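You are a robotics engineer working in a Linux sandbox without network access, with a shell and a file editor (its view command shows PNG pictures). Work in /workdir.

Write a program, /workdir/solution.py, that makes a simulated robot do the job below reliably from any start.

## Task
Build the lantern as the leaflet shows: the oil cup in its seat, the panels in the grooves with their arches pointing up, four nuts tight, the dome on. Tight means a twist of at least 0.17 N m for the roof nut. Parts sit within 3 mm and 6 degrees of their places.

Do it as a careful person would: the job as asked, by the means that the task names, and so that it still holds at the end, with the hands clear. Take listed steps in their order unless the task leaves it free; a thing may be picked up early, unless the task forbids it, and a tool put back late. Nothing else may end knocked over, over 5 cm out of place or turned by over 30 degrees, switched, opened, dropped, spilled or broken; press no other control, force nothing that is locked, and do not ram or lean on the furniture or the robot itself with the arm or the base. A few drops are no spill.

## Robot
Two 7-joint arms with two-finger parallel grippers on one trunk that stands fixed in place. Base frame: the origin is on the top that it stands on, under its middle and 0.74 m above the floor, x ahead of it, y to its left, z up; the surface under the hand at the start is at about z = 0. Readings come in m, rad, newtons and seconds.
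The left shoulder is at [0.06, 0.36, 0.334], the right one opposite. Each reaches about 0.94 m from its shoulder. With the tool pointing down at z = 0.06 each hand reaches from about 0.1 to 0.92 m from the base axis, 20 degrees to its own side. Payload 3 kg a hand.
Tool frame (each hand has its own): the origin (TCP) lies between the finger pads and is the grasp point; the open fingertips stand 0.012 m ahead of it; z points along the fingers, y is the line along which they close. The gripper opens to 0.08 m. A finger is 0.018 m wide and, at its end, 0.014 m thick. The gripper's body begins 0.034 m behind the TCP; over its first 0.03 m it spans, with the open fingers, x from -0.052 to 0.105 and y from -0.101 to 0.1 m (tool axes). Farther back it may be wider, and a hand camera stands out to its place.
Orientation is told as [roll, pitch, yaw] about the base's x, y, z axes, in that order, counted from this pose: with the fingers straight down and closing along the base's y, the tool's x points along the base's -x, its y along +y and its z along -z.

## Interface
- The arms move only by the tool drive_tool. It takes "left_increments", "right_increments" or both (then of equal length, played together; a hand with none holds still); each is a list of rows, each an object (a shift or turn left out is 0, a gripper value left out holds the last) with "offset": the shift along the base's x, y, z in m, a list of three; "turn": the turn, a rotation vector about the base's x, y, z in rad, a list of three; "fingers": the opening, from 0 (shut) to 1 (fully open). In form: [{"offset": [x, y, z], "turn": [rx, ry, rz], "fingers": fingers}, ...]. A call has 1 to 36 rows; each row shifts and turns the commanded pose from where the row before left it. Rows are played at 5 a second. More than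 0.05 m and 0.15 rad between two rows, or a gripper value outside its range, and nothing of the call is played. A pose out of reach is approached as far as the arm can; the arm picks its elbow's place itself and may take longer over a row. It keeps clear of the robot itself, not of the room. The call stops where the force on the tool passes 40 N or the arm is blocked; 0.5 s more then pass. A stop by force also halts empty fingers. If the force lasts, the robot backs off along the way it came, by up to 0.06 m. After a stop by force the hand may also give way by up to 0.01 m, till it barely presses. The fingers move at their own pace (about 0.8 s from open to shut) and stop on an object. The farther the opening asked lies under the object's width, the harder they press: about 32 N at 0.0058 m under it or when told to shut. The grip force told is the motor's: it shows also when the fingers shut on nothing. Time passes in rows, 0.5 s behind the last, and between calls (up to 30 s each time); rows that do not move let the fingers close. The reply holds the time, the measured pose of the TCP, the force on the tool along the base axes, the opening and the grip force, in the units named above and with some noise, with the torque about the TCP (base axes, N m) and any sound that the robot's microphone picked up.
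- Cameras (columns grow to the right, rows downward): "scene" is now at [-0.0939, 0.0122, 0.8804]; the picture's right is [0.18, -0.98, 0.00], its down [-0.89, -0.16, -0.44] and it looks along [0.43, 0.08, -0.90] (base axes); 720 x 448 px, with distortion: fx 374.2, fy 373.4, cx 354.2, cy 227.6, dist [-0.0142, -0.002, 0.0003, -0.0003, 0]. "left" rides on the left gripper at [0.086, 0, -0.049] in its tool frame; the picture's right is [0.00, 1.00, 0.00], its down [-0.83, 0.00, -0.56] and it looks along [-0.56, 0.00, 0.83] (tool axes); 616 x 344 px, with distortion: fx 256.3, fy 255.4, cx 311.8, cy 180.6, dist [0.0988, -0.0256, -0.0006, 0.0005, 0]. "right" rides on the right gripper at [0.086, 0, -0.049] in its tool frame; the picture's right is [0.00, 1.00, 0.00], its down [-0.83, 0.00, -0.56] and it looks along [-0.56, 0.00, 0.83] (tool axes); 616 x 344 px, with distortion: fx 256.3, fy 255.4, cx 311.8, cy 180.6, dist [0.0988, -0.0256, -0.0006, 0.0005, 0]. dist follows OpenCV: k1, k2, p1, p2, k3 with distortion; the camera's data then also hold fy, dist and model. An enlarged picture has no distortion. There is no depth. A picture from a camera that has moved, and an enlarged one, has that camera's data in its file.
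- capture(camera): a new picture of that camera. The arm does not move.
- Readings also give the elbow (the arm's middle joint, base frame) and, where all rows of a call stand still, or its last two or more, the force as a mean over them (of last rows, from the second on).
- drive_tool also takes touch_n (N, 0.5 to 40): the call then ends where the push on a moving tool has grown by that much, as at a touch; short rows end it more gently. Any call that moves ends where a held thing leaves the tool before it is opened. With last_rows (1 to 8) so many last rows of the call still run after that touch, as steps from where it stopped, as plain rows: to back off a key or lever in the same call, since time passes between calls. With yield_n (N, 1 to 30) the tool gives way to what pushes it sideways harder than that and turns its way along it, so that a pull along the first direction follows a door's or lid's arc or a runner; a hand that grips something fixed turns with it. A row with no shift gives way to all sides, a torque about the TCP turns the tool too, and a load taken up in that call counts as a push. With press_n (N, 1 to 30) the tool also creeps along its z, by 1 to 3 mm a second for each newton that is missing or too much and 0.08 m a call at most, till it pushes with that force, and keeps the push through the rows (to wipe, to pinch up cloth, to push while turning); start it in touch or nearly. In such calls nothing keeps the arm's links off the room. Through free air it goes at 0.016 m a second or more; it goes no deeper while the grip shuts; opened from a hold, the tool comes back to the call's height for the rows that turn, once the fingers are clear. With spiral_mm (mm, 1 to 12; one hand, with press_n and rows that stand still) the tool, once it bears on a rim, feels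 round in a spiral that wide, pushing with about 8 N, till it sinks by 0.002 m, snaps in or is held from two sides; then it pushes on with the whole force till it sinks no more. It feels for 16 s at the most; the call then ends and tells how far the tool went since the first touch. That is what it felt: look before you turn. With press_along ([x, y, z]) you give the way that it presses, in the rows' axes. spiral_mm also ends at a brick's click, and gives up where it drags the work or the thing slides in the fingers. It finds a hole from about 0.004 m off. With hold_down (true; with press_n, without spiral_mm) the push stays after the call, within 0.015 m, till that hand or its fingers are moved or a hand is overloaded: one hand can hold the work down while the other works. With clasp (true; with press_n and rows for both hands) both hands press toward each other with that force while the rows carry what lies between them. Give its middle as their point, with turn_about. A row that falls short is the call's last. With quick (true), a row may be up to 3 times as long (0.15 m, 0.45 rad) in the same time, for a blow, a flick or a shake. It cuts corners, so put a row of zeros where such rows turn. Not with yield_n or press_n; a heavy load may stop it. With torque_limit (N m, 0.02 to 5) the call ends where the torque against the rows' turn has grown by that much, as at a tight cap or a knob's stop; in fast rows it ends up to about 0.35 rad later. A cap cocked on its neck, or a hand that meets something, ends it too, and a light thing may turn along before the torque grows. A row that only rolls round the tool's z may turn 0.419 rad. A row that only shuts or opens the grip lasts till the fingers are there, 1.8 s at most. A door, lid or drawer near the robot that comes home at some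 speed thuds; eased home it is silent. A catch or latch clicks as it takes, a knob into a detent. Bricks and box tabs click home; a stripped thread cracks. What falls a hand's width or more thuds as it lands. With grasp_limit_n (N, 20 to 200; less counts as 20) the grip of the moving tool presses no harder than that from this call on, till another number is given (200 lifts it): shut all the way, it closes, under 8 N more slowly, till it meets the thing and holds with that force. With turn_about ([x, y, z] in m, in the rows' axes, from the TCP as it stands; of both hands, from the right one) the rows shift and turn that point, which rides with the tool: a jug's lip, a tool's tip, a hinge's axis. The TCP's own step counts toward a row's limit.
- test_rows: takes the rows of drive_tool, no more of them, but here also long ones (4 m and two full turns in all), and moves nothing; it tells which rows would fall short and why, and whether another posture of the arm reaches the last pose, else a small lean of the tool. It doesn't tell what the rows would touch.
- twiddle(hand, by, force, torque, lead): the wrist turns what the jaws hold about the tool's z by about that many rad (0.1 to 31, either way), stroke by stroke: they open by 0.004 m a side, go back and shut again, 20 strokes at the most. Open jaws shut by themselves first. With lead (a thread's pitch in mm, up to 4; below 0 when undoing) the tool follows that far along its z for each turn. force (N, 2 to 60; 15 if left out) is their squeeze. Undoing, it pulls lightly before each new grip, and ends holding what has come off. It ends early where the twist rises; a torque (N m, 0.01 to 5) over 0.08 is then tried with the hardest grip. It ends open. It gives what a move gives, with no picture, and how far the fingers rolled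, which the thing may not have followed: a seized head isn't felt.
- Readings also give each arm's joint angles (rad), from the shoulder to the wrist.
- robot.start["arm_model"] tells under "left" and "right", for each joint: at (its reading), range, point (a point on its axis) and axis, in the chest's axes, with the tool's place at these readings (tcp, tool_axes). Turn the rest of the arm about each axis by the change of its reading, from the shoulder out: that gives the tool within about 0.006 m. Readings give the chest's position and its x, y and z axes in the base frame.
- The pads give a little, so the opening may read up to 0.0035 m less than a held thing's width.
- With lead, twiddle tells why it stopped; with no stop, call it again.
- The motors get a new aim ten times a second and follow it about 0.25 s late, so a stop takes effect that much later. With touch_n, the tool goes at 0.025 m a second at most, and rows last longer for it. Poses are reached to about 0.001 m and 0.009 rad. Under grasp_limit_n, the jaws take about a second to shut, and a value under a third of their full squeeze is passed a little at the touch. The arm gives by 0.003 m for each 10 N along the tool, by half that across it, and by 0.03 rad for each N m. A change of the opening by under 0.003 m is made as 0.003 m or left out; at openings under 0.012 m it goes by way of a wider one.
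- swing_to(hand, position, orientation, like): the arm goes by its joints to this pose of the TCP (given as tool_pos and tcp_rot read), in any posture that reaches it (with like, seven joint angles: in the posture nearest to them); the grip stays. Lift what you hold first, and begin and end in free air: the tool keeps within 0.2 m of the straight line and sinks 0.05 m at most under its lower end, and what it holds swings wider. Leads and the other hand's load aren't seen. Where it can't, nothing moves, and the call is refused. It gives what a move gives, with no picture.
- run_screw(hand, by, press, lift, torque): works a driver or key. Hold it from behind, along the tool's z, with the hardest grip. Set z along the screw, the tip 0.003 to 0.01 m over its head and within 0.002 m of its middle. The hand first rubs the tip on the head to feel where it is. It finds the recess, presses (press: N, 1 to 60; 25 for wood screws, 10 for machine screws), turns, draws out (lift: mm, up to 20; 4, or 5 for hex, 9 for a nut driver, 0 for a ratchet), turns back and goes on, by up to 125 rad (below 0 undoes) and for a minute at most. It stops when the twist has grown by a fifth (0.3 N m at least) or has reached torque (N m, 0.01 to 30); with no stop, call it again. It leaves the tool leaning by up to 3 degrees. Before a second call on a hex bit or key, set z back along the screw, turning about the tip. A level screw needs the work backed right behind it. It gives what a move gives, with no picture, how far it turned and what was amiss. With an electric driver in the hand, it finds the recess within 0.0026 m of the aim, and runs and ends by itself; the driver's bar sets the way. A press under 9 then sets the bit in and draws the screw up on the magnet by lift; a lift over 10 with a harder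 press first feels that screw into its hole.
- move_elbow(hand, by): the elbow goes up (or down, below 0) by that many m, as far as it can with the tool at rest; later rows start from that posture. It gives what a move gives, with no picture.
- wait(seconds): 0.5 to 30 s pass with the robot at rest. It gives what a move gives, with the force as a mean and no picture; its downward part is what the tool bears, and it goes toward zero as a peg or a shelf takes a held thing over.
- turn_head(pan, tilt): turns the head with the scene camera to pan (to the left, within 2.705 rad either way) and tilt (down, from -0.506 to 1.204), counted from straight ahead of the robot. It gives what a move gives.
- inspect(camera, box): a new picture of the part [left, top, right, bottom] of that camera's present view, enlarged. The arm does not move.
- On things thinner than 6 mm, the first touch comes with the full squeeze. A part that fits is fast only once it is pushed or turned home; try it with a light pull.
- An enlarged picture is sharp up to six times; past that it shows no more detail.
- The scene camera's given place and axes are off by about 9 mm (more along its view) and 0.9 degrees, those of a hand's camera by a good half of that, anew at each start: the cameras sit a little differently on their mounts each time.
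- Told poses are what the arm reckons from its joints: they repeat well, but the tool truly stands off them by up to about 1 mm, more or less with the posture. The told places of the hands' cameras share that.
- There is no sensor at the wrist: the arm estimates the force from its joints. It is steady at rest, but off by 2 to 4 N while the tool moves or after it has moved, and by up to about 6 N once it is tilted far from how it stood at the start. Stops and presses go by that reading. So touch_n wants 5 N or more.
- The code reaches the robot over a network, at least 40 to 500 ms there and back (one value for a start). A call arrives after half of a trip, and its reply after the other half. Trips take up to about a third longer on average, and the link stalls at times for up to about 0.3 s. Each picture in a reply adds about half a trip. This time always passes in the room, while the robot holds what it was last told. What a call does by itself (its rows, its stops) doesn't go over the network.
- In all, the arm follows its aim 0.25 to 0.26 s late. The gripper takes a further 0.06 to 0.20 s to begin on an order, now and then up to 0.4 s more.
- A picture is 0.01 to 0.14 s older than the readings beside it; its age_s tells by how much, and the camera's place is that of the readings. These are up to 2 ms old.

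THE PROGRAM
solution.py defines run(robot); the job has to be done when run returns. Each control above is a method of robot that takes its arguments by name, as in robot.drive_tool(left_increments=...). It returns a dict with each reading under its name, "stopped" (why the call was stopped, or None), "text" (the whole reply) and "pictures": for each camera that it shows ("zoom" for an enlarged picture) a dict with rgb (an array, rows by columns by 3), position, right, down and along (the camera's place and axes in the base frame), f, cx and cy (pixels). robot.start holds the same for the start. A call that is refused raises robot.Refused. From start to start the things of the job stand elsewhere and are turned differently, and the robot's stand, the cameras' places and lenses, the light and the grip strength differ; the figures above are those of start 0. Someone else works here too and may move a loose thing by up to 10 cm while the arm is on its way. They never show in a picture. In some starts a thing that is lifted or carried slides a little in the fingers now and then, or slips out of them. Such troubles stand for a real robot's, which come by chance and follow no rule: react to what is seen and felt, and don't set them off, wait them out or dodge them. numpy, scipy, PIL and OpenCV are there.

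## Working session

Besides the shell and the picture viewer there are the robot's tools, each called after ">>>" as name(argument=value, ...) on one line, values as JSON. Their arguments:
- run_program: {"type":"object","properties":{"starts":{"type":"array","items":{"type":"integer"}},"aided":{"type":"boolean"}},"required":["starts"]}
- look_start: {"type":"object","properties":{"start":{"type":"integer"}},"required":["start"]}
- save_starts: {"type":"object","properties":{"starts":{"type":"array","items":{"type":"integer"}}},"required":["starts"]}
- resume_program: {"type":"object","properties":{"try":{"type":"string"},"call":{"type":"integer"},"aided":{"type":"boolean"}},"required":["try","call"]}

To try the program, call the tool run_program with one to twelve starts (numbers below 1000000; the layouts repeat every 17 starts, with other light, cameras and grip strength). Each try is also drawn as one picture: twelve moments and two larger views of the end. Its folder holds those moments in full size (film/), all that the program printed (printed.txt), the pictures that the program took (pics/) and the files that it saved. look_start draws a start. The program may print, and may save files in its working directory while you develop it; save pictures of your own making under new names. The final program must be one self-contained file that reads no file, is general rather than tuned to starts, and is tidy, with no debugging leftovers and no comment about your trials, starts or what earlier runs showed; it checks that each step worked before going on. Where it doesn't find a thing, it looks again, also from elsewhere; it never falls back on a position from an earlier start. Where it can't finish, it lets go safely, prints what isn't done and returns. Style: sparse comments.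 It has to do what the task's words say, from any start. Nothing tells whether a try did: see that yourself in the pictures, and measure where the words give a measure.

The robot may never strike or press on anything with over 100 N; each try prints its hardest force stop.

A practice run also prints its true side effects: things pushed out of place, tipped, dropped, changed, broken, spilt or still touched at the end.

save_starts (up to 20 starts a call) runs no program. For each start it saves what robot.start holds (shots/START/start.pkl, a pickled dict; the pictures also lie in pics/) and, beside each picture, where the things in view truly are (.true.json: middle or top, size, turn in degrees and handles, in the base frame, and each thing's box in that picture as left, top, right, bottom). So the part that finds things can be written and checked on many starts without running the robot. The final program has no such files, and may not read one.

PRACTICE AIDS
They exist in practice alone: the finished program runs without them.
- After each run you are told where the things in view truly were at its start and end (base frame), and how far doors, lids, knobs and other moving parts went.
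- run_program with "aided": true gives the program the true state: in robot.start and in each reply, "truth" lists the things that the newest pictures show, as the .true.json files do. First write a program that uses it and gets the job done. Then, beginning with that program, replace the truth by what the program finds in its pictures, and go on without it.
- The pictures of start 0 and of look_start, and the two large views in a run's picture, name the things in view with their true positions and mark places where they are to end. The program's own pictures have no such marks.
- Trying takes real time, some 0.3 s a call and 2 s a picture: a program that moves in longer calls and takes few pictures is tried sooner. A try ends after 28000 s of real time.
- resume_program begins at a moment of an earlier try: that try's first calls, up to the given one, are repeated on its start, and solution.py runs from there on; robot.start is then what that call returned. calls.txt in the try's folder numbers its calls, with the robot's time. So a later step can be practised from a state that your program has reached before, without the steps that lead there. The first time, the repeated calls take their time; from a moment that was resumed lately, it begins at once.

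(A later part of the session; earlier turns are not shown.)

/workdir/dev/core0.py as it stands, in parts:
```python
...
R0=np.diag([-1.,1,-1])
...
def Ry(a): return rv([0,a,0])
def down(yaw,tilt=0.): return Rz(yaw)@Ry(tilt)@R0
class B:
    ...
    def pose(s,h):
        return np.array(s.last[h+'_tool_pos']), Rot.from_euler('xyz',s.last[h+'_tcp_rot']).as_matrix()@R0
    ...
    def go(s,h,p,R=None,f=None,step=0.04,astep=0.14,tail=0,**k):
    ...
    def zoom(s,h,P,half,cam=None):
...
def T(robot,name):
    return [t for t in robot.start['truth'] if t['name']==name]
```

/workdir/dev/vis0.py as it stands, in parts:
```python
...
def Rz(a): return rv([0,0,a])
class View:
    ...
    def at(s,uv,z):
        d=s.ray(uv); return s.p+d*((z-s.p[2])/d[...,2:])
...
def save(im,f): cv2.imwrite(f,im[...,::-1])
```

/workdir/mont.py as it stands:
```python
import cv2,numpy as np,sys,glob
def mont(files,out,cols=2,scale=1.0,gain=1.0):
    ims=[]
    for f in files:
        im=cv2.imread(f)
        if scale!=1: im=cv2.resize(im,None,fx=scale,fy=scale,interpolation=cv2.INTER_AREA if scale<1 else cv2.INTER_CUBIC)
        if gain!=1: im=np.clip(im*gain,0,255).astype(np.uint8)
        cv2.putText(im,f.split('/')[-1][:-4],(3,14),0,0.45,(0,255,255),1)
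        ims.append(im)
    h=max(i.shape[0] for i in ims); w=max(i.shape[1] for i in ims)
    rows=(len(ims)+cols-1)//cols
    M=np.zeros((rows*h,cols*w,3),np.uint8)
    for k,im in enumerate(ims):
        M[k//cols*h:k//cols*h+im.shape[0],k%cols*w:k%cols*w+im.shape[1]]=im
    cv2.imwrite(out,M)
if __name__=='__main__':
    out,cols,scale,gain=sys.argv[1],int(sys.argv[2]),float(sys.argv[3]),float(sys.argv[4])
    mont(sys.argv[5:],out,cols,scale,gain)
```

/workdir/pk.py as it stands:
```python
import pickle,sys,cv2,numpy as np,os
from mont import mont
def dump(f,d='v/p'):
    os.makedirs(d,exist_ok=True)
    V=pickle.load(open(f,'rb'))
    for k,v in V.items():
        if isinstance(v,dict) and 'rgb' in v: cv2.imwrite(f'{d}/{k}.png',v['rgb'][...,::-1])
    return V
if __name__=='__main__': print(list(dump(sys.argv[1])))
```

>>> run_program(starts=[14,1,6,8,16], aided=true)

```text
start 14: the program ran to its end; ended at 36 s after 22 calls; force stops 0; side effects: none; picture: runs/006_start14/film.png
truly, at the start (base frame, m): lantern base middle [0.183, -0.181, 0.009], turned -144.0 degrees; oil cup middle [0.434, -0.272, 0.013], turned 2.0 degrees; lantern roof middle [0.479, -0.1, 0.009], turned -152.0 degrees; grooved post middle [0.142, 0.188, 0.064], turned -78.0 degrees; pierced panel middle [0.486, 0.052, 0.052], turned -90.0 degrees; grooved post middle [0.153, 0.137, 0.064], turned -78.0 degrees; pierced panel middle [0.526, 0.052, 0.052], turned -90.0 degrees; grooved post middle [0.164, 0.086, 0.064], turned -78.0 degrees; pierced panel middle [0.566, 0.052, 0.052], turned -90.0 degrees; grooved post middle [0.175, 0.036, 0.064], turned -78.0 degrees; pierced panel middle [0.606, 0.051, 0.052], turned -90.0 degrees; lantern dome middle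 [0.478, -0.358, 0.039], turned 13.0 degrees; roof nut middle [0.641, -0.202, 0.012], turned 175.0 degrees; roof nut middle [0.354, -0.248, 0.012], turned 54.0 degrees; roof nut middle [0.343, -0.165, 0.012], turned 12.0 degrees; roof nut middle [0.334, -0.51, 0.012], turned 137.0 degrees
truly, at the end (base frame, m): lantern base middle [0.183, -0.181, 0.009], turned -144.0 degrees; oil cup middle [0.434, -0.272, 0.013], turned 2.0 degrees; lantern roof middle [0.479, -0.1, 0.009], turned -152.0 degrees; grooved post middle [0.142, 0.188, 0.064], turned -78.0 degrees; pierced panel middle [0.486, 0.052, 0.052], turned -90.0 degrees; grooved post middle [0.153, 0.137, 0.064], turned -78.0 degrees; pierced panel middle [0.526, 0.052, 0.052], turned -90.0 degrees; grooved post middle [0.164, 0.086, 0.064], turned -78.0 degrees; pierced panel middle [0.566, 0.052, 0.052], turned -90.0 degrees; grooved post middle [0.175, 0.036, 0.064], turned -78.0 degrees; pierced panel middle [0.606, 0.051, 0.052], turned -90.0 degrees; lantern dome middle [0.478, -0.358, 0.039], turned 13.0 degrees; roof nut middle [0.641, -0.202, 0.012], turned 175.0 degrees; roof nut middle [0.354, -0.248, 0.012], turned 54.0 degrees; roof nut middle [0.343, -0.165, 0.012], turned 12.0 degrees; roof nut middle [0.334, -0.51, 0.012], turned 137.0 degrees
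[0.267, -0.628, -0.236, 2.578, -0.148, 1.183, 0.133] [-0.073, -0.616, 0.068, 2.585, 0.04, 1.168, -0.033] [-0.0521, 0.41, 0.637]
[0.003, -0.771, 0.195, 2.831, 0.152, 1.077, 1.642] [-0.1021, 0.344, 0.617]
STOP stopped in row 6 (left hand): the arm was blocked (forearm on something outside); the commanded pose is now the measured one
[0.684, -0.531, -0.23, 2.67, -0.143, 0.997, -1.567] [0.0022, 0.4321, 0.6471]

start 1: the program ran to its end; ended at 35 s after 22 calls; force stops 0; side effects: none; picture: runs/006_start1/film.png
truly, at the start (base frame, m): lantern base middle [0.611, 0.323, 0.009], turned -41.0 degrees; oil cup middle [0.39, 0.227, 0.013], turned 31.0 degrees; lantern roof middle [0.424, 0.047, 0.009], turned -91.0 degrees; pierced panel middle [0.325, 0.388, 0.052], turned -58.0 degrees; pierced panel middle [0.359, 0.409, 0.052], turned -58.0 degrees; pierced panel middle [0.393, 0.43, 0.052], turned -58.0 degrees; pierced panel middle [0.427, 0.451, 0.052], turned -58.0 degrees; lantern dome middle [0.5, 0.173, 0.039], turned -172.0 degrees; roof nut middle [0.46, -0.103, 0.012], turned -175.0 degrees; roof nut middle [0.274, 0.168, 0.012], turned 99.0 degrees; roof nut middle [0.22, 0.192, 0.012], turned 13.0 degrees; roof nut middle [0.087, 0.101, 0.012], turned -175.0 degrees; panel rack middle [0.374, 0.419, 0.011], turned -58.0 degrees; post rack middle [0.22, 0.526, 0.008], turned -80.0 degrees; lantern leaflet middle [0.622, -0.238, 0.133], turned -92.0 degrees
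truly, at the end (base frame, m): lantern base middle [0.611, 0.323, 0.009], turned -41.0 degrees; oil cup middle [0.39, 0.227, 0.013], turned 31.0 degrees; lantern roof middle [0.424, 0.047, 0.009], turned -91.0 degrees; pierced panel middle [0.325, 0.388, 0.052], turned -58.0 degrees; grooved post middle [0.216, 0.551, 0.064], turned -80.0 degrees; pierced panel middle [0.359, 0.409, 0.052], turned -58.0 degrees; grooved post middle [0.224, 0.5, 0.064], turned -80.0 degrees; pierced panel middle [0.393, 0.43, 0.052], turned -58.0 degrees; grooved post middle [0.233, 0.449, 0.064], turned -80.0 degrees; pierced panel middle [0.427, 0.451, 0.052], turned -58.0 degrees; lantern dome middle [0.5, 0.173, 0.039], turned -172.0 degrees; roof nut middle [0.46, -0.103, 0.012], turned -175.0 degrees; roof nut middle [0.274, 0.168, 0.012], turned 99.0 degrees; roof nut middle [0.22, 0.192, 0.012], turned 13.0 degrees; roof nut middle [0.087, 0.101, 0.012], turned -175.0 degrees; lantern leaflet middle [0.622, -0.238, 0.133], turned -92.0 degrees
[-0.407, -0.653, 0.356, 2.574, 0.229, 1.199, -0.208] [0.302, -0.63, -0.264, 2.576, -0.166, 1.183, 0.15] [-0.0481, 0.2819, 0.6319]
[-0.576, -0.995, 0.728, 2.794, 0.62, 1.264, 1.243] [-0.104, 0.1879, 0.5581]
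[0.295, -0.637, 0.195, 2.749, 0.133, 1.025, -2.417] [-0.062, 0.3799, 0.636]

start 6: the program ran to its end; ended at 30 s after 22 calls; force stops 0; side effects: none; picture: runs/006_start6/film.png
truly, at the start (base frame, m): lantern base middle [0.467, 0.321, 0.009], turned 147.0 degrees; oil cup middle [0.407, -0.131, 0.013], turned 87.0 degrees; lantern roof middle [0.351, 0.092, 0.009], turned -42.0 degrees; pierced panel middle [0.317, 0.542, 0.052], turned -117.0 degrees; pierced panel middle [0.353, 0.524, 0.052], turned -117.0 degrees; pierced panel middle [0.388, 0.506, 0.052], turned -117.0 degrees; grooved post middle [0.233, 0.533, 0.064], turned -78.0 degrees; pierced panel middle [0.424, 0.488, 0.052], turned -117.0 degrees; lantern dome middle [0.147, 0.161, 0.039], turned -93.0 degrees; roof nut middle [0.31, 0.256, 0.012], turned -145.0 degrees; roof nut middle [0.524, 0.147, 0.012], turned 39.0 degrees; roof nut middle [0.168, 0.273, 0.012], turned 17.0 degrees; roof nut middle [0.201, 0.09, 0.012], turned 125.0 degrees; lantern leaflet middle [0.573, -0.124, 0.133], turned -88.0 degrees; panel rack middle [0.369, 0.516, 0.011], turned -117.0 degrees
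truly, at the end (base frame, m): lantern base middle [0.467, 0.321, 0.009], turned 147.0 degrees; oil cup middle [0.407, -0.131, 0.013], turned 87.0 degrees; lantern roof middle [0.351, 0.092, 0.009], turned -42.0 degrees; pierced panel middle [0.317, 0.542, 0.052], turned -117.0 degrees; pierced panel middle [0.353, 0.524, 0.052], turned -117.0 degrees; grooved post middle [0.222, 0.584, 0.064], turned -78.0 degrees; pierced panel middle [0.388, 0.506, 0.052], turned -117.0 degrees; grooved post middle [0.233, 0.533, 0.064], turned -78.0 degrees; pierced panel middle [0.424, 0.488, 0.052], turned -117.0 degrees; lantern dome middle [0.147, 0.161, 0.039], turned -93.0 degrees; roof nut middle [0.31, 0.256, 0.012], turned -145.0 degrees; roof nut middle [0.524, 0.147, 0.012], turned 39.0 degrees; roof nut middle [0.168, 0.273, 0.012], turned 17.0 degrees; roof nut middle [0.201, 0.09, 0.012], turned 125.0 degrees; lantern leaflet middle [0.573, -0.124, 0.133], turned -88.0 degrees; panel rack middle [0.369, 0.516, 0.011], turned -117.0 degrees
[-0.192, -0.621, 0.168, 2.581, 0.106, 1.178, -0.096] [0.293, -0.635, -0.26, 2.58, -0.162, 1.185, 0.141] [-0.0528, 0.3239, 0.638]
[-0.396, -0.89, 0.578, 2.812, 0.471, 1.173, 1.375] [-0.1091, 0.24, 0.5869]
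[0.456, -0.628, 0.035, 2.751, 0.021, 1.019, -2.323] [-0.048, 0.4099, 0.6381]

start 8: the program ran to its end; ended at 27 s after 22 calls; force stops 0; side effects: none; picture: runs/006_start8/film.png
truly, at the start (base frame, m): lantern base middle [0.354, 0.011, 0.009], turned -28.0 degrees; oil cup middle [0.184, -0.42, 0.013], turned 14.0 degrees; lantern roof middle [0.596, -0.147, 0.009], turned 100.0 degrees; grooved post middle [0.212, 0.265, 0.064], turned -120.0 degrees; pierced panel middle [0.344, 0.226, 0.052], turned -94.0 degrees; grooved post middle [0.186, 0.221, 0.064], turned -120.0 degrees; pierced panel middle [0.384, 0.223, 0.052], turned -94.0 degrees; grooved post middle [0.16, 0.176, 0.064], turned -120.0 degrees; pierced panel middle [0.424, 0.221, 0.052], turned -94.0 degrees; grooved post middle [0.134, 0.131, 0.064], turned -120.0 degrees; pierced panel middle [0.463, 0.218, 0.052], turned -94.0 degrees; lantern dome middle [0.279, -0.246, 0.039], turned 98.0 degrees; roof nut middle [0.383, -0.407, 0.012], turned -91.0 degrees; roof nut middle [0.367, -0.463, 0.012], turned -60.0 degrees; roof nut middle [0.193, -0.229, 0.012], turned -176.0 degrees; roof nut middle [0.485, -0.141, 0.012], turned -72.0 degrees
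truly, at the end (base frame, m): lantern base middle [0.354, 0.011, 0.009], turned -28.0 degrees; oil cup middle [0.184, -0.42, 0.013], turned 14.0 degrees; lantern roof middle [0.596, -0.147, 0.009], turned 100.0 degrees; grooved post middle [0.212, 0.265, 0.064], turned -120.0 degrees; pierced panel middle [0.344, 0.226, 0.052], turned -94.0 degrees; grooved post middle [0.186, 0.221, 0.064], turned -120.0 degrees; pierced panel middle [0.384, 0.223, 0.052], turned -94.0 degrees; grooved post middle [0.16, 0.176, 0.064], turned -120.0 degrees; pierced panel middle [0.424, 0.221, 0.052], turned -94.0 degrees; grooved post middle [0.134, 0.131, 0.064], turned -120.0 degrees; pierced panel middle [0.463, 0.218, 0.052], turned -94.0 degrees; lantern dome middle [0.279, -0.246, 0.039], turned 98.0 degrees; roof nut middle [0.383, -0.407, 0.012], turned -91.0 degrees; roof nut middle [0.367, -0.463, 0.012], turned -60.0 degrees; roof nut middle [0.193, -0.229, 0.012], turned -176.0 degrees; roof nut middle [0.485, -0.141, 0.012], turned -72.0 degrees
[0.082, -0.613, -0.072, 2.581, -0.045, 1.171, 0.04] [0.098, -0.618, -0.087, 2.585, -0.052, 1.171, 0.047] [-0.0528, 0.3751, 0.6401]
[-0.162, -0.803, 0.354, 2.826, 0.281, 1.103, 1.534] [-0.107, 0.3038, 0.6089]
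[0.702, -0.641, -0.208, 2.747, -0.145, 1.028, -2.189] [-0.024, 0.453, 0.636]

start 16: the program ran to its end; ended at 29 s after 22 calls; force stops 0; side effects: none; picture: runs/006_start16/film.png
truly, at the start (base frame, m): lantern base middle [0.353, 0.045, 0.009], turned 124.0 degrees; oil cup middle [0.407, -0.168, 0.013], turned -78.0 degrees; lantern roof middle [0.538, -0.058, 0.009], turned 65.0 degrees; grooved post middle [0.239, 0.421, 0.064], turned -98.0 degrees; pierced panel middle [0.329, 0.231, 0.052], turned -108.0 degrees; grooved post middle [0.232, 0.37, 0.064], turned -98.0 degrees; pierced panel middle [0.367, 0.219, 0.052], turned -108.0 degrees; grooved post middle [0.225, 0.318, 0.064], turned -98.0 degrees; pierced panel middle [0.406, 0.207, 0.052], turned -108.0 degrees; grooved post middle [0.218, 0.267, 0.064], turned -98.0 degrees; pierced panel middle [0.444, 0.194, 0.052], turned -108.0 degrees; lantern dome middle [0.288, -0.184, 0.039], turned 146.0 degrees; roof nut middle [0.214, 0.012, 0.012], turned -11.0 degrees; roof nut middle [0.215, -0.039, 0.012], turned 172.0 degrees; roof nut middle [0.261, -0.349, 0.012], turned 117.0 degrees; roof nut middle [0.384, -0.225, 0.012], turned 160.0 degrees
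truly, at the end (base frame, m): lantern base middle [0.353, 0.045, 0.009], turned 124.0 degrees; oil cup middle [0.407, -0.168, 0.013], turned -78.0 degrees; lantern roof middle [0.538, -0.058, 0.009], turned 65.0 degrees; grooved post middle [0.239, 0.421, 0.064], turned -98.0 degrees; pierced panel middle [0.329, 0.231, 0.052], turned -108.0 degrees; grooved post middle [0.232, 0.37, 0.064], turned -98.0 degrees; pierced panel middle [0.367, 0.219, 0.052], turned -108.0 degrees; grooved post middle [0.225, 0.318, 0.064], turned -98.0 degrees; pierced panel middle [0.406, 0.207, 0.052], turned -108.0 degrees; grooved post middle [0.218, 0.267, 0.064], turned -98.0 degrees; pierced panel middle [0.444, 0.194, 0.052], turned -108.0 degrees; lantern dome middle [0.288, -0.184, 0.039], turned 146.0 degrees; roof nut middle [0.214, 0.012, 0.012], turned -11.0 degrees; roof nut middle [0.215, -0.039, 0.012], turned 172.0 degrees; roof nut middle [0.261, -0.349, 0.012], turned 117.0 degrees; roof nut middle [0.384, -0.225, 0.012], turned 160.0 degrees
[-0.192, -0.62, 0.169, 2.581, 0.106, 1.176, -0.094] [0.241, -0.627, -0.213, 2.581, -0.133, 1.178, 0.117] [-0.053, 0.324, 0.6391]
[-0.394, -0.887, 0.571, 2.813, 0.471, 1.169, 1.367] [-0.108, 0.2419, 0.588]
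[0.463, -0.628, 0.028, 2.751, 0.023, 1.019, -2.332] [-0.048, 0.4111, 0.638]
```

```bash
cd /workdir; python3 pk.py runs/006_start14/views.pkl >/dev/null; python3 mont.py v/a.png 2 1 1.2 v/p/scene.png v/p/side.png v/p/left1.png v/p/left2.png runs/006_start14/film/10* runs/006_start14/film/11*
```

```text
(no output)
```

View /workdir/v/a.png

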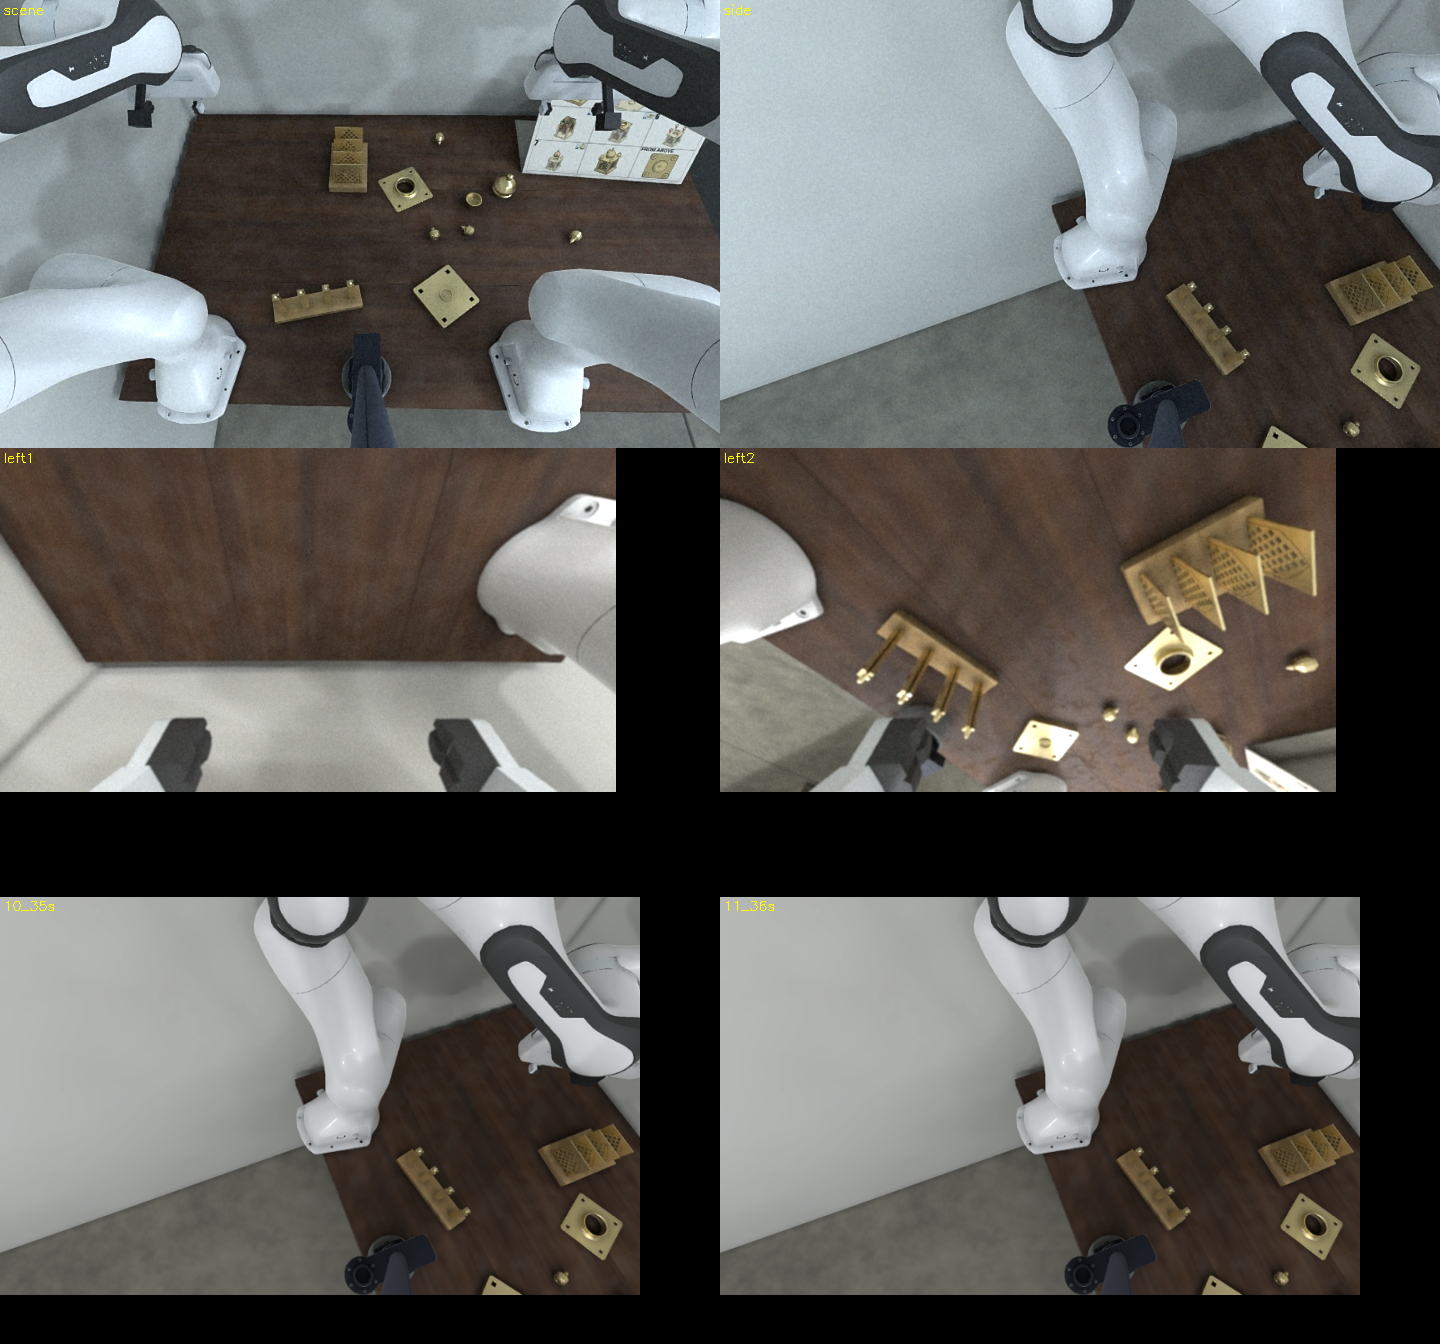

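```bash
cd /workdir/dev; python3 - <<'EOF'
from vis0 import *
V=pickle.load(open('../runs/006_start14/views.pkl','rb'))
v=View(V['side']); print('wall/floor',v.at(np.array([[1,399],[340,286]]),-.74),'table',v.at(np.array([[333,205],[470,160],[570,127]]),0))
v=View(V['left1']); print(v.at(np.array([[90,213],[560,213]]),0))
v=View(V['scene']); print(v.at(np.array([[197,114],[500,116],[522,172],[684,183],[515,121],[354,334],[381,334]]),0))
EOF
cd ..; cat > dev/e5.py <<'EOF'
import pickle
np.set_printoptions(precision=3,suppress=True,linewidth=150)
def run(robot):
    b=B(robot); out={}; log=[]
    oc=b.call
    def call(n,**k):
        h='left' if 'left_increments' in k or k.get('hand')=='left' else 'right'
        q0=b.last[h+'_joint angles']; t0=b.last['t']; r=oc(n,**k); log.append((n,h,k,q0,r[h+'_joint angles'],b.pose(h),r['t']-t0)); return r
    b.call=call
    def z(name,h,P,half):
        r=b.zoom(h,P,half); out[name]=dict(r['pictures']['zoom'],pose=b.pose('left')); return r
    C=lambda n,i=0: np.array(T(robot,n)[i]['centre'])
    def grip(p,R,f):
        b.go('left',[p[0],p[1],.24],R,f=f); b.go('left',p+[0,0,.03],R); b.go('left',p,R,step=.015)
        r=b.call('drive_tool',left_increments=[{'fingers':0}]); print('open',r['left_opening'],r['left_grasp_force'])
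        r=b.go('left',[p[0],p[1],.24],R); print(r['left_opening'],b.call('wait',seconds=.5)['left_mean force'])
    def put(p,R,f):
        b.go('left',[p[0],p[1],.24],R); b.go('left',p+[0,0,.01],R); b.go('left',p,R,touch_n=8); b.call('drive_tool',left_increments=[{'fingers':f}]); b.go('left',[p[0],p[1],.24],R)
    def show(name,below,half):
        b.go('left',[.4,.04,.22],down(-np.pi/2))
        z(name+'_own','left',[.4,.04,.22-below],max(half,.03))
        b.go('right',[.4,-.13,.22-below+.006],Rz(np.pi/2)@Ry(-.97)@R0)
        z(name,'right',[.4,.04,.22-below],half)
        b.go('right',[.4,-.4,.3],Rz(np.pi/2)@Ry(-.5)@R0)
    b.go('right',[0.40,-0.42,0.33],down(np.pi/2))
    for name,n,zz,below,half,f in (('cup','oil cup',.025,.012,.02,.7),('dome','lantern dome',.062,.025,.045,.5),('roof','lantern roof',.0195,.01,.035,.9)):
        p=C(n); p[2]=zz; R=down(-np.pi/2)
        if name=='dome': b.go('right',[0.45,-0.62,0.33],down(0))
        grip(p,R,f)
        if name=='dome': b.go('left',[.4,.04,.24]); b.go('right',[0.40,-0.42,0.33],down(np.pi/2))
        show(name,below,half)
        if name=='dome': p[:2]=[.3,-.08]
        put(p,R,f)
    p=C('pierced panel',0); p[2]=.089; R=down(np.radians(-101))
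    grip(p,R,.25)
    robot.capture(camera='left')
    b.go('left',[.4,.04,.22],down(0)); z('panel_own','left',[.4,.04,.17],.06)
    b.go('right',[.4,-.13,.18],Rz(np.pi/2)@Ry(-.97)@R0); z('panel','right',[.4,.04,.18],.055); z('panel2','right',[.363,.04,.14],.012)
    b.go('right',[.4,-.4,.3],down(0))
    for pos,rot,like in (([.45,.3,.25],[0,0,0],[0.6,-.4,-.5,2.5,-.2,1.,-.2]),([.45,.3,.25],[0,0,0],[-0.4,-.4,.5,2.5,.2,1.,.2]),([.3,0,.25],[0,0,-3.],[.9,-.2,0,2.5,0,1,-2.])):
        r=b.call('swing_to',hand='left',position=pos,orientation=rot,like=like); print(log[-1][3:5],log[-1][-1],r['left_tool_pos'],r['left_tcp_rot'],[k for k in r if k not in robot.start])
    out['log']=log
    pickle.dump(out,open('views.pkl','wb'))
EOF
cat dev/core0.py dev/e5.py > solution.py
```

```text
wall/floor [[-1.41151596  0.54717165 -0.74      ]
 [-0.02987599  0.49632389 -0.74      ]] table [[-0.02127961  0.50197995  0.        ]
 [ 0.36919469  0.49667987  0.        ]
 [ 0.68658914  0.49307275  0.        ]]
[[ 0.73858951  0.51914729  0.        ]
 [-0.05812249  0.51923992  0.        ]]
[[ 7.38448342e-01  4.71696543e-01  0.00000000e+00]
 [ 7.30947391e-01 -4.37833518e-01  0.00000000e+00]
 [ 5.27552001e-01 -4.63670761e-01 -1.11022302e-16]
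 [ 4.92912347e-01 -9.04882801e-01  1.11022302e-16]
 [ 7.11547955e-01 -4.79293422e-01  0.00000000e+00]
 [ 8.75350390e-02 -5.59722626e-04  0.00000000e+00]
 [ 8.75564018e-02 -6.09909030e-02  0.00000000e+00]]
```

>>> run_program(starts=[2], aided=true)

```text
start 2: the program ran to its end; ended at 108 s after 68 calls; force stops 0; side effects: jl panel0 is still touched; picture: runs/007_start2/film.png
truly, at the start (base frame, m): lantern base middle [0.37, 0.021, 0.009], turned -120.0 degrees; oil cup middle [0.232, 0.004, 0.013], turned -139.0 degrees; lantern roof middle [0.147, -0.131, 0.009], turned 147.0 degrees; grooved post middle [0.207, 0.276, 0.064], turned -87.0 degrees; pierced panel middle [0.399, 0.226, 0.052], turned -101.0 degrees; grooved post middle [0.21, 0.224, 0.064], turned -87.0 degrees; pierced panel middle [0.438, 0.219, 0.052], turned -101.0 degrees; grooved post middle [0.213, 0.172, 0.064], turned -87.0 degrees; pierced panel middle [0.478, 0.211, 0.052], turned -101.0 degrees; grooved post middle [0.215, 0.12, 0.064], turned -87.0 degrees; pierced panel middle [0.517, 0.203, 0.052], turned -101.0 degrees; lantern dome middle [0.261, -0.355, 0.039], turned 115.0 degrees; roof nut middle [0.439, -0.155, 0.012], turned -175.0 degrees; roof nut middle [0.375, -0.227, 0.012], turned 148.0 degrees; roof nut middle [0.25, -0.445, 0.012], turned -139.0 degrees; roof nut middle [0.259, -0.171, 0.012], turned -44.0 degrees
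truly, at the end (base frame, m): lantern base middle [0.37, 0.021, 0.009], turned -120.0 degrees; oil cup middle [0.232, 0.004, 0.013], turned -139.0 degrees; lantern roof middle [0.147, -0.13, 0.009], turned 147.0 degrees; grooved post middle [0.207, 0.276, 0.064], turned -87.0 degrees; pierced panel middle [0.3, 0.0, 0.213], turned -172.0 degrees; grooved post middle [0.21, 0.224, 0.064], turned -87.0 degrees; pierced panel middle [0.439, 0.218, 0.052], turned -101.0 degrees; grooved post middle [0.213, 0.172, 0.064], turned -87.0 degrees; pierced panel middle [0.478, 0.211, 0.052], turned -101.0 degrees; grooved post middle [0.215, 0.12, 0.064], turned -87.0 degrees; pierced panel middle [0.518, 0.203, 0.051], turned -101.0 degrees; lantern dome middle [0.261, -0.355, 0.039], turned 115.0 degrees; roof nut middle [0.439, -0.155, 0.012], turned -175.0 degrees; roof nut middle [0.375, -0.227, 0.012], turned 148.0 degrees; roof nut middle [0.25, -0.445, 0.012], turned -139.0 degrees; roof nut middle [0.259, -0.171, 0.012], turned -44.0 degrees
open 0.039 41.0
0.039 [0.13, -0.2, -1.8]
open 0.0 32.2
0.0 [0.47, -1.11, -1.12]
open 0.0538 40.2
0.0538 [0.41, -0.01, -5.06]
open 0.0019 40.9
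0.0019 [0.63, -0.23, -1.54]
([-0.3, -0.141, 1.059, 2.47, 0.18, 0.749, 0.628], [0.265, -0.349, -0.115, 2.67, -0.056, 0.819, 0.201]) 2.700000000000003 [0.4502, 0.3, 0.2501] [0.002, 0.0, 0.005] []
([0.265, -0.349, -0.115, 2.67, -0.056, 0.819, 0.201], [-0.218, -0.374, 0.38, 2.667, 0.183, 0.831, 0.017]) 1.5999999999999943 [0.4504, 0.2999, 0.2504] [0.002, -0.002, 0.003] []
([-0.218, -0.374, 0.38, 2.667, 0.183, 0.831, 0.017], [0.965, -0.23, 0.017, 2.557, 0.003, 0.815, -2.018]) 3.5 [0.3003, 0.0004, 0.2499] [0.0, 0.001, -2.998] []
```

```bash
cd /workdir; python3 pk.py runs/007_start2/views.pkl >/dev/null; python3 mont.py v/a.png 2 1 1 v/p/cup.png v/p/cup_own.png v/p/roof.png v/p/roof_own.png v/p/panel.png v/p/panel2.png v/p/panel_own.png $(ls runs/007_start2/pics/*left.png | tail -1); python3 - <<'EOF'
import pickle
V=pickle.load(open('/workdir/runs/007_start2/views.pkl','rb'))
for l in V['log']:
    if l[1]=='left' and abs(l[5][0][1]+.3)<.12: print(l[0],l[4],l[5][0])
EOF
```

```text
drive_tool [0.92, 0.796, 0.574, 1.234, -0.426, 1.236, -0.073] [ 0.2607 -0.3552  0.2402]
drive_tool [0.846, 1.0, 0.66, 1.299, -0.637, 1.051, 0.023] [ 0.2614 -0.3546  0.1101]
drive_tool [0.845, 1.0, 0.66, 1.299, -0.637, 1.049, 0.023] [ 0.2614 -0.3545  0.1101]
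drive_tool [0.845, 1.0, 0.658, 1.299, -0.637, 1.049, 0.023] [ 0.2614 -0.3545  0.1101]
drive_tool [0.829, 0.834, 0.717, 1.246, -0.539, 1.248, -0.023] [ 0.2609 -0.3542  0.2399]
```

View /workdir/v/a.png

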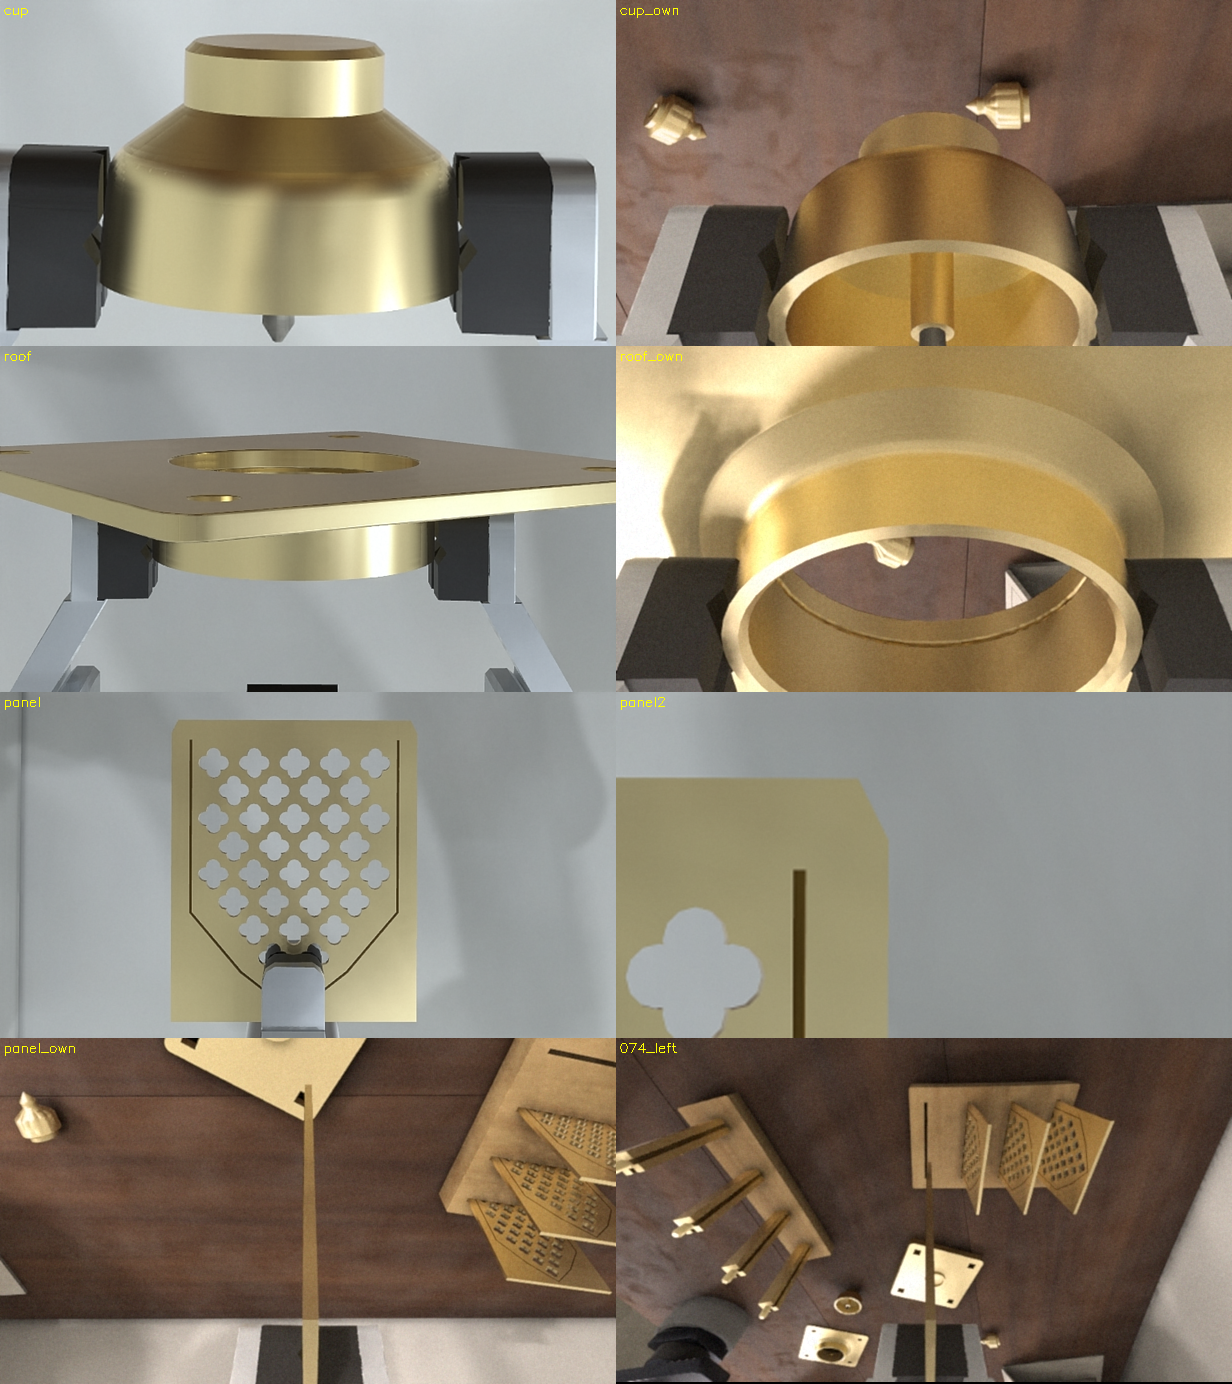

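```bash
cd /workdir/dev; cat > k1.py <<'EOF'
import numpy as np,pickle
from scipy.spatial.transform import Rotation as Rot
np.set_printoptions(precision=3,suppress=True,linewidth=150)
st=pickle.load(open('../shots/2/start.pkl','rb')); log=pickle.load(open('../runs/007_start2/views.pkl','rb'))['log']
def fk(m,q):
    R=np.eye(3); t=np.array([0,0,.334]); A=[];P=[]
    for i in range(7):
        a=np.array(m['axis'][i]); a/=np.linalg.norm(a); p=np.array(m['point'][i]); A.append(R@a); P.append(R@p+t)
        S=Rot.from_rotvec(a*(q[i]-m['at'][i])).as_matrix(); t=t+R@(p-S@p); R=R@S
    tcp=R@m['tcp']+t; A=np.array(A);P=np.array(P)
    return tcp,R@np.array(m['tool_axes']).T,np.vstack([np.cross(A,tcp-P).T,A.T]),P
for n,h,k,q0,q1,(p,R),dt in log:
    if n!='drive_tool': continue
    m=st['arm_model'][h]; q=np.array(q0); p0,Ra,_,_=fk(m,q); p1,Rb,_,_=fk(m,q1)
    w=Rot.from_matrix(Rb@Ra.T).as_rotvec()
    if np.linalg.norm(p1-p0)+np.linalg.norm(w)*.2<.1: continue
    for s in np.linspace(0,1,60):
        a,b,J,_=fk(m,q); e=np.r_[p0+(p1-p0)*s-a,Rot.from_matrix(Rot.from_rotvec(w*s).as_matrix()@Ra@b.T).as_rotvec()]
        q=q+np.linalg.pinv(J)@e
    print(h[0],np.array(q1),'pred err',np.abs(q-q1).max().round(3),'fk',np.linalg.norm(p1-p).round(4),len(k[h+'_increments']),round(dt,1))
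for h in('left','right'):
    m=st['arm_model'][h]; print(fk(m,np.zeros(7))[3],fk(m,np.zeros(7))[:2])
EOF
python3 k1.py
cat > s1.py <<'EOF'
from vis0 import *
ims=[]
for run,n in [('006_start14','tile1'),('006_start6','left1'),('006_start14','left2'),('006_start1','scene'),('006_start8','right1'),('006_start16','left0')]:
    v=View(pickle.load(open(f'../runs/{run}/views.pkl','rb'))[n])
    L=np.log(cv2.GaussianBlur(v.rgb.astype(np.float32),(0,0),1.0)+10)
    a=L[...,0]-L[...,1]; b=L[...,1]-L[...,2]
    H,W=a.shape; uv=np.stack(np.meshgrid(np.arange(W),np.arange(H)),-1); P=v.at(uv,0)
    m=(P[...,0]>.05)&(P[...,0]<.5)&(abs(P[...,1])<.45)
    a0,b0=np.median(a[m]),np.median(b[m]); print(a0,b0)
    o=np.hstack([v.rgb,cv2.applyColorMap(np.clip((a-a0)*400+128,0,255).astype(np.uint8),cv2.COLORMAP_JET)[...,::-1],cv2.applyColorMap(np.clip((b-b0)*400+64,0,255).astype(np.uint8),cv2.COLORMAP_JET)[...,::-1]])
    ims.append(cv2.resize(o,(1440,275),interpolation=cv2.INTER_AREA))
save(np.vstack(ims),'../v/a.png')
EOF
python3 s1.py
```

```text
r [ 0.304 -0.71  -0.44   2.674 -0.305  1.143 -1.484] pred err 0.017 fk 0.0008 12 3.0
l [ 0.714 -0.353  0.421  2.674  0.195  0.803 -0.595] pred err 0.003 fk 0.0006 13 3.1
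l [ 0.71   0.248  0.325  2.705 -0.384  0.215 -0.168] pred err 0.023 fk 0.0002 5 1.6
l [ 0.627 -0.368  0.51   2.674  0.251  0.81  -0.637] pred err 0.037 fk 0.0007 6 1.8
l [ 0.415 -0.075  0.34   2.473  0.044  0.742 -0.846] pred err 0.004 fk 0.0003 5 1.7
r [ 1.593 -0.695 -1.272  2.829  0.887  0.335 -2.114] pred err 0.032 fk 0.0003 8 2.3
r [ 0.449 -0.707 -0.766  2.697  0.03   1.087 -1.744] pred err 0.006 fk 0.0008 8 2.4
l [ 0.634 -0.367  0.508  2.676  0.236  0.806 -0.628] pred err 0.004 fk 0.0006 5 1.5
l [ 0.693  0.328  0.302  2.67  -0.562  0.183 -0.038] pred err 0.034 fk 0.0004 6 1.8
l [ 0.564 -0.382  0.576  2.676  0.288  0.81  -0.667] pred err 0.001 fk 0.0008 6 1.8
r [-0.042 -0.265 -0.52   2.328 -0.154  1.049 -0.468] pred err 0.015 fk 0.0005 12 2.9
l [ 0.92   0.796  0.574  1.234 -0.426  1.236 -0.073] pred err 0.001 fk 0.0003 10 2.6
l [ 0.846  1.     0.66   1.299 -0.637  1.051  0.023] pred err 0.143 fk 0.001 4 1.7
l [ 0.829  0.834  0.717  1.246 -0.539  1.248 -0.023] pred err 0.018 fk 0.0003 4 1.4
l [-0.066 -0.166  0.82   2.457  0.175  0.803 -0.944] pred err 0.016 fk 0.0004 11 2.8
r [ 0.307 -0.71  -0.442  2.672 -0.314  1.147 -1.478] pred err 0.007 fk 0.0007 12 3.0
r [ 1.648 -0.688 -1.33   2.819  0.932  0.323 -2.169] pred err 0.001 fk 0.0006 8 2.3
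r [ 0.436 -0.705 -0.752  2.7    0.038  1.08  -1.751] pred err 0.008 fk 0.0003 8 2.4
l [ 0.059 -0.028  1.012  2.342  0.028  0.813 -0.517] pred err 0.02 fk 0.0008 4 1.4
l [ 0.305  0.483  0.691  2.349 -0.663  0.503 -0.033] pred err 0.031 fk 0.0004 5 1.6
l [-0.024 -0.042  1.094  2.347  0.051  0.812 -0.538] pred err 0.002 fk 0.0005 5 1.6
l [ 0.073 -0.091  1.319  2.351  0.12   0.815 -0.262] pred err 0.033 fk 0.0007 5 1.7
l [ 0.609  0.567  0.691  2.325 -0.799  0.497  0.384] pred err 0.016 fk 0.0003 5 1.7
l [ 0.082 -0.086  1.306  2.353  0.12   0.813 -0.267] pred err 0.011 fk 0.0007 6 1.8
l [-0.045 -0.105  0.803  2.475  0.106  0.744 -0.89 ] pred err 0.047 fk 0.0005 8 2.4
r [ 1.576 -0.66  -1.244  2.819  0.944  0.361 -2.14 ] pred err 0.02 fk 0.0005 8 2.2
r [ 0.44  -0.698 -0.752  2.695  0.042  1.086 -1.756] pred err 0.007 fk 0.0006 8 3.0
l [ 0.089 -0.094  1.302  2.353  0.122  0.813 -0.271] pred err 0.061 fk 0.0004 8 2.2
l [ 0.654  0.611  0.634  2.306 -0.853  0.468  0.421] pred err 0.014 fk 0.0007 6 1.8
l [ 0.105 -0.07   1.286  2.351  0.101  0.813 -0.257] pred err 0.025 fk 0.0004 6 1.7
l [ 0.056 -0.454  0.34   2.77   0.204  0.808 -1.536] pred err 0.021 fk 0.0002 11 2.8
l [-0.005 -0.07   0.401  2.84   0.063  0.365 -1.428] pred err 0.014 fk 0.0002 4 1.4
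l [ 0.017 -0.463  0.382  2.77   0.232  0.812 -1.56 ] pred err 0.045 fk 0.0004 4 1.4
l [-0.3   -0.141  1.061  2.47   0.178  0.749  0.623] pred err 0.022 fk 0.0006 13 3.3
r [ 1.742 -0.691 -1.433  2.801  1.023  0.293 -2.299] pred err 0.013 fk 0.0003 8 3.0
r [-0.152 -0.618  0.038  2.745  0.03   1.009 -0.14 ] pred err 0.001 fk 0.0005 13 4.1
[[ 0.06   0.36   0.334]
 [ 0.06   0.36   0.334]
 [ 0.06   0.36   0.65 ]
 [ 0.142  0.36   0.65 ]
 [ 0.06   0.36   1.034]
 [ 0.06   0.36   1.034]
 [-0.028  0.36   1.141]] (array([-0.028,  0.36 ,  1.241]), array([[ 1.,  0., -0.],
       [-0.,  1., -0.],
       [ 0.,  0.,  1.]]))
[[ 0.06  -0.36   0.334]
 [ 0.06  -0.36   0.334]
 [ 0.06  -0.36   0.65 ]
 [ 0.143 -0.36   0.65 ]
 [ 0.06  -0.36   1.034]
 [ 0.06  -0.36   1.034]
 [-0.028 -0.36   1.141]] (array([-0.028, -0.36 ,  1.241]), array([[ 1.,  0.,  0.],
       [-0.,  1., -0.],
       [-0.,  0.,  1.]]))
0.13993931 0.110079765
0.22094631 0.1792481
0.17189693 0.13029909
0.17445707 0.14024925
0.19270921 0.112261415
0.21369469 0.17118478
```

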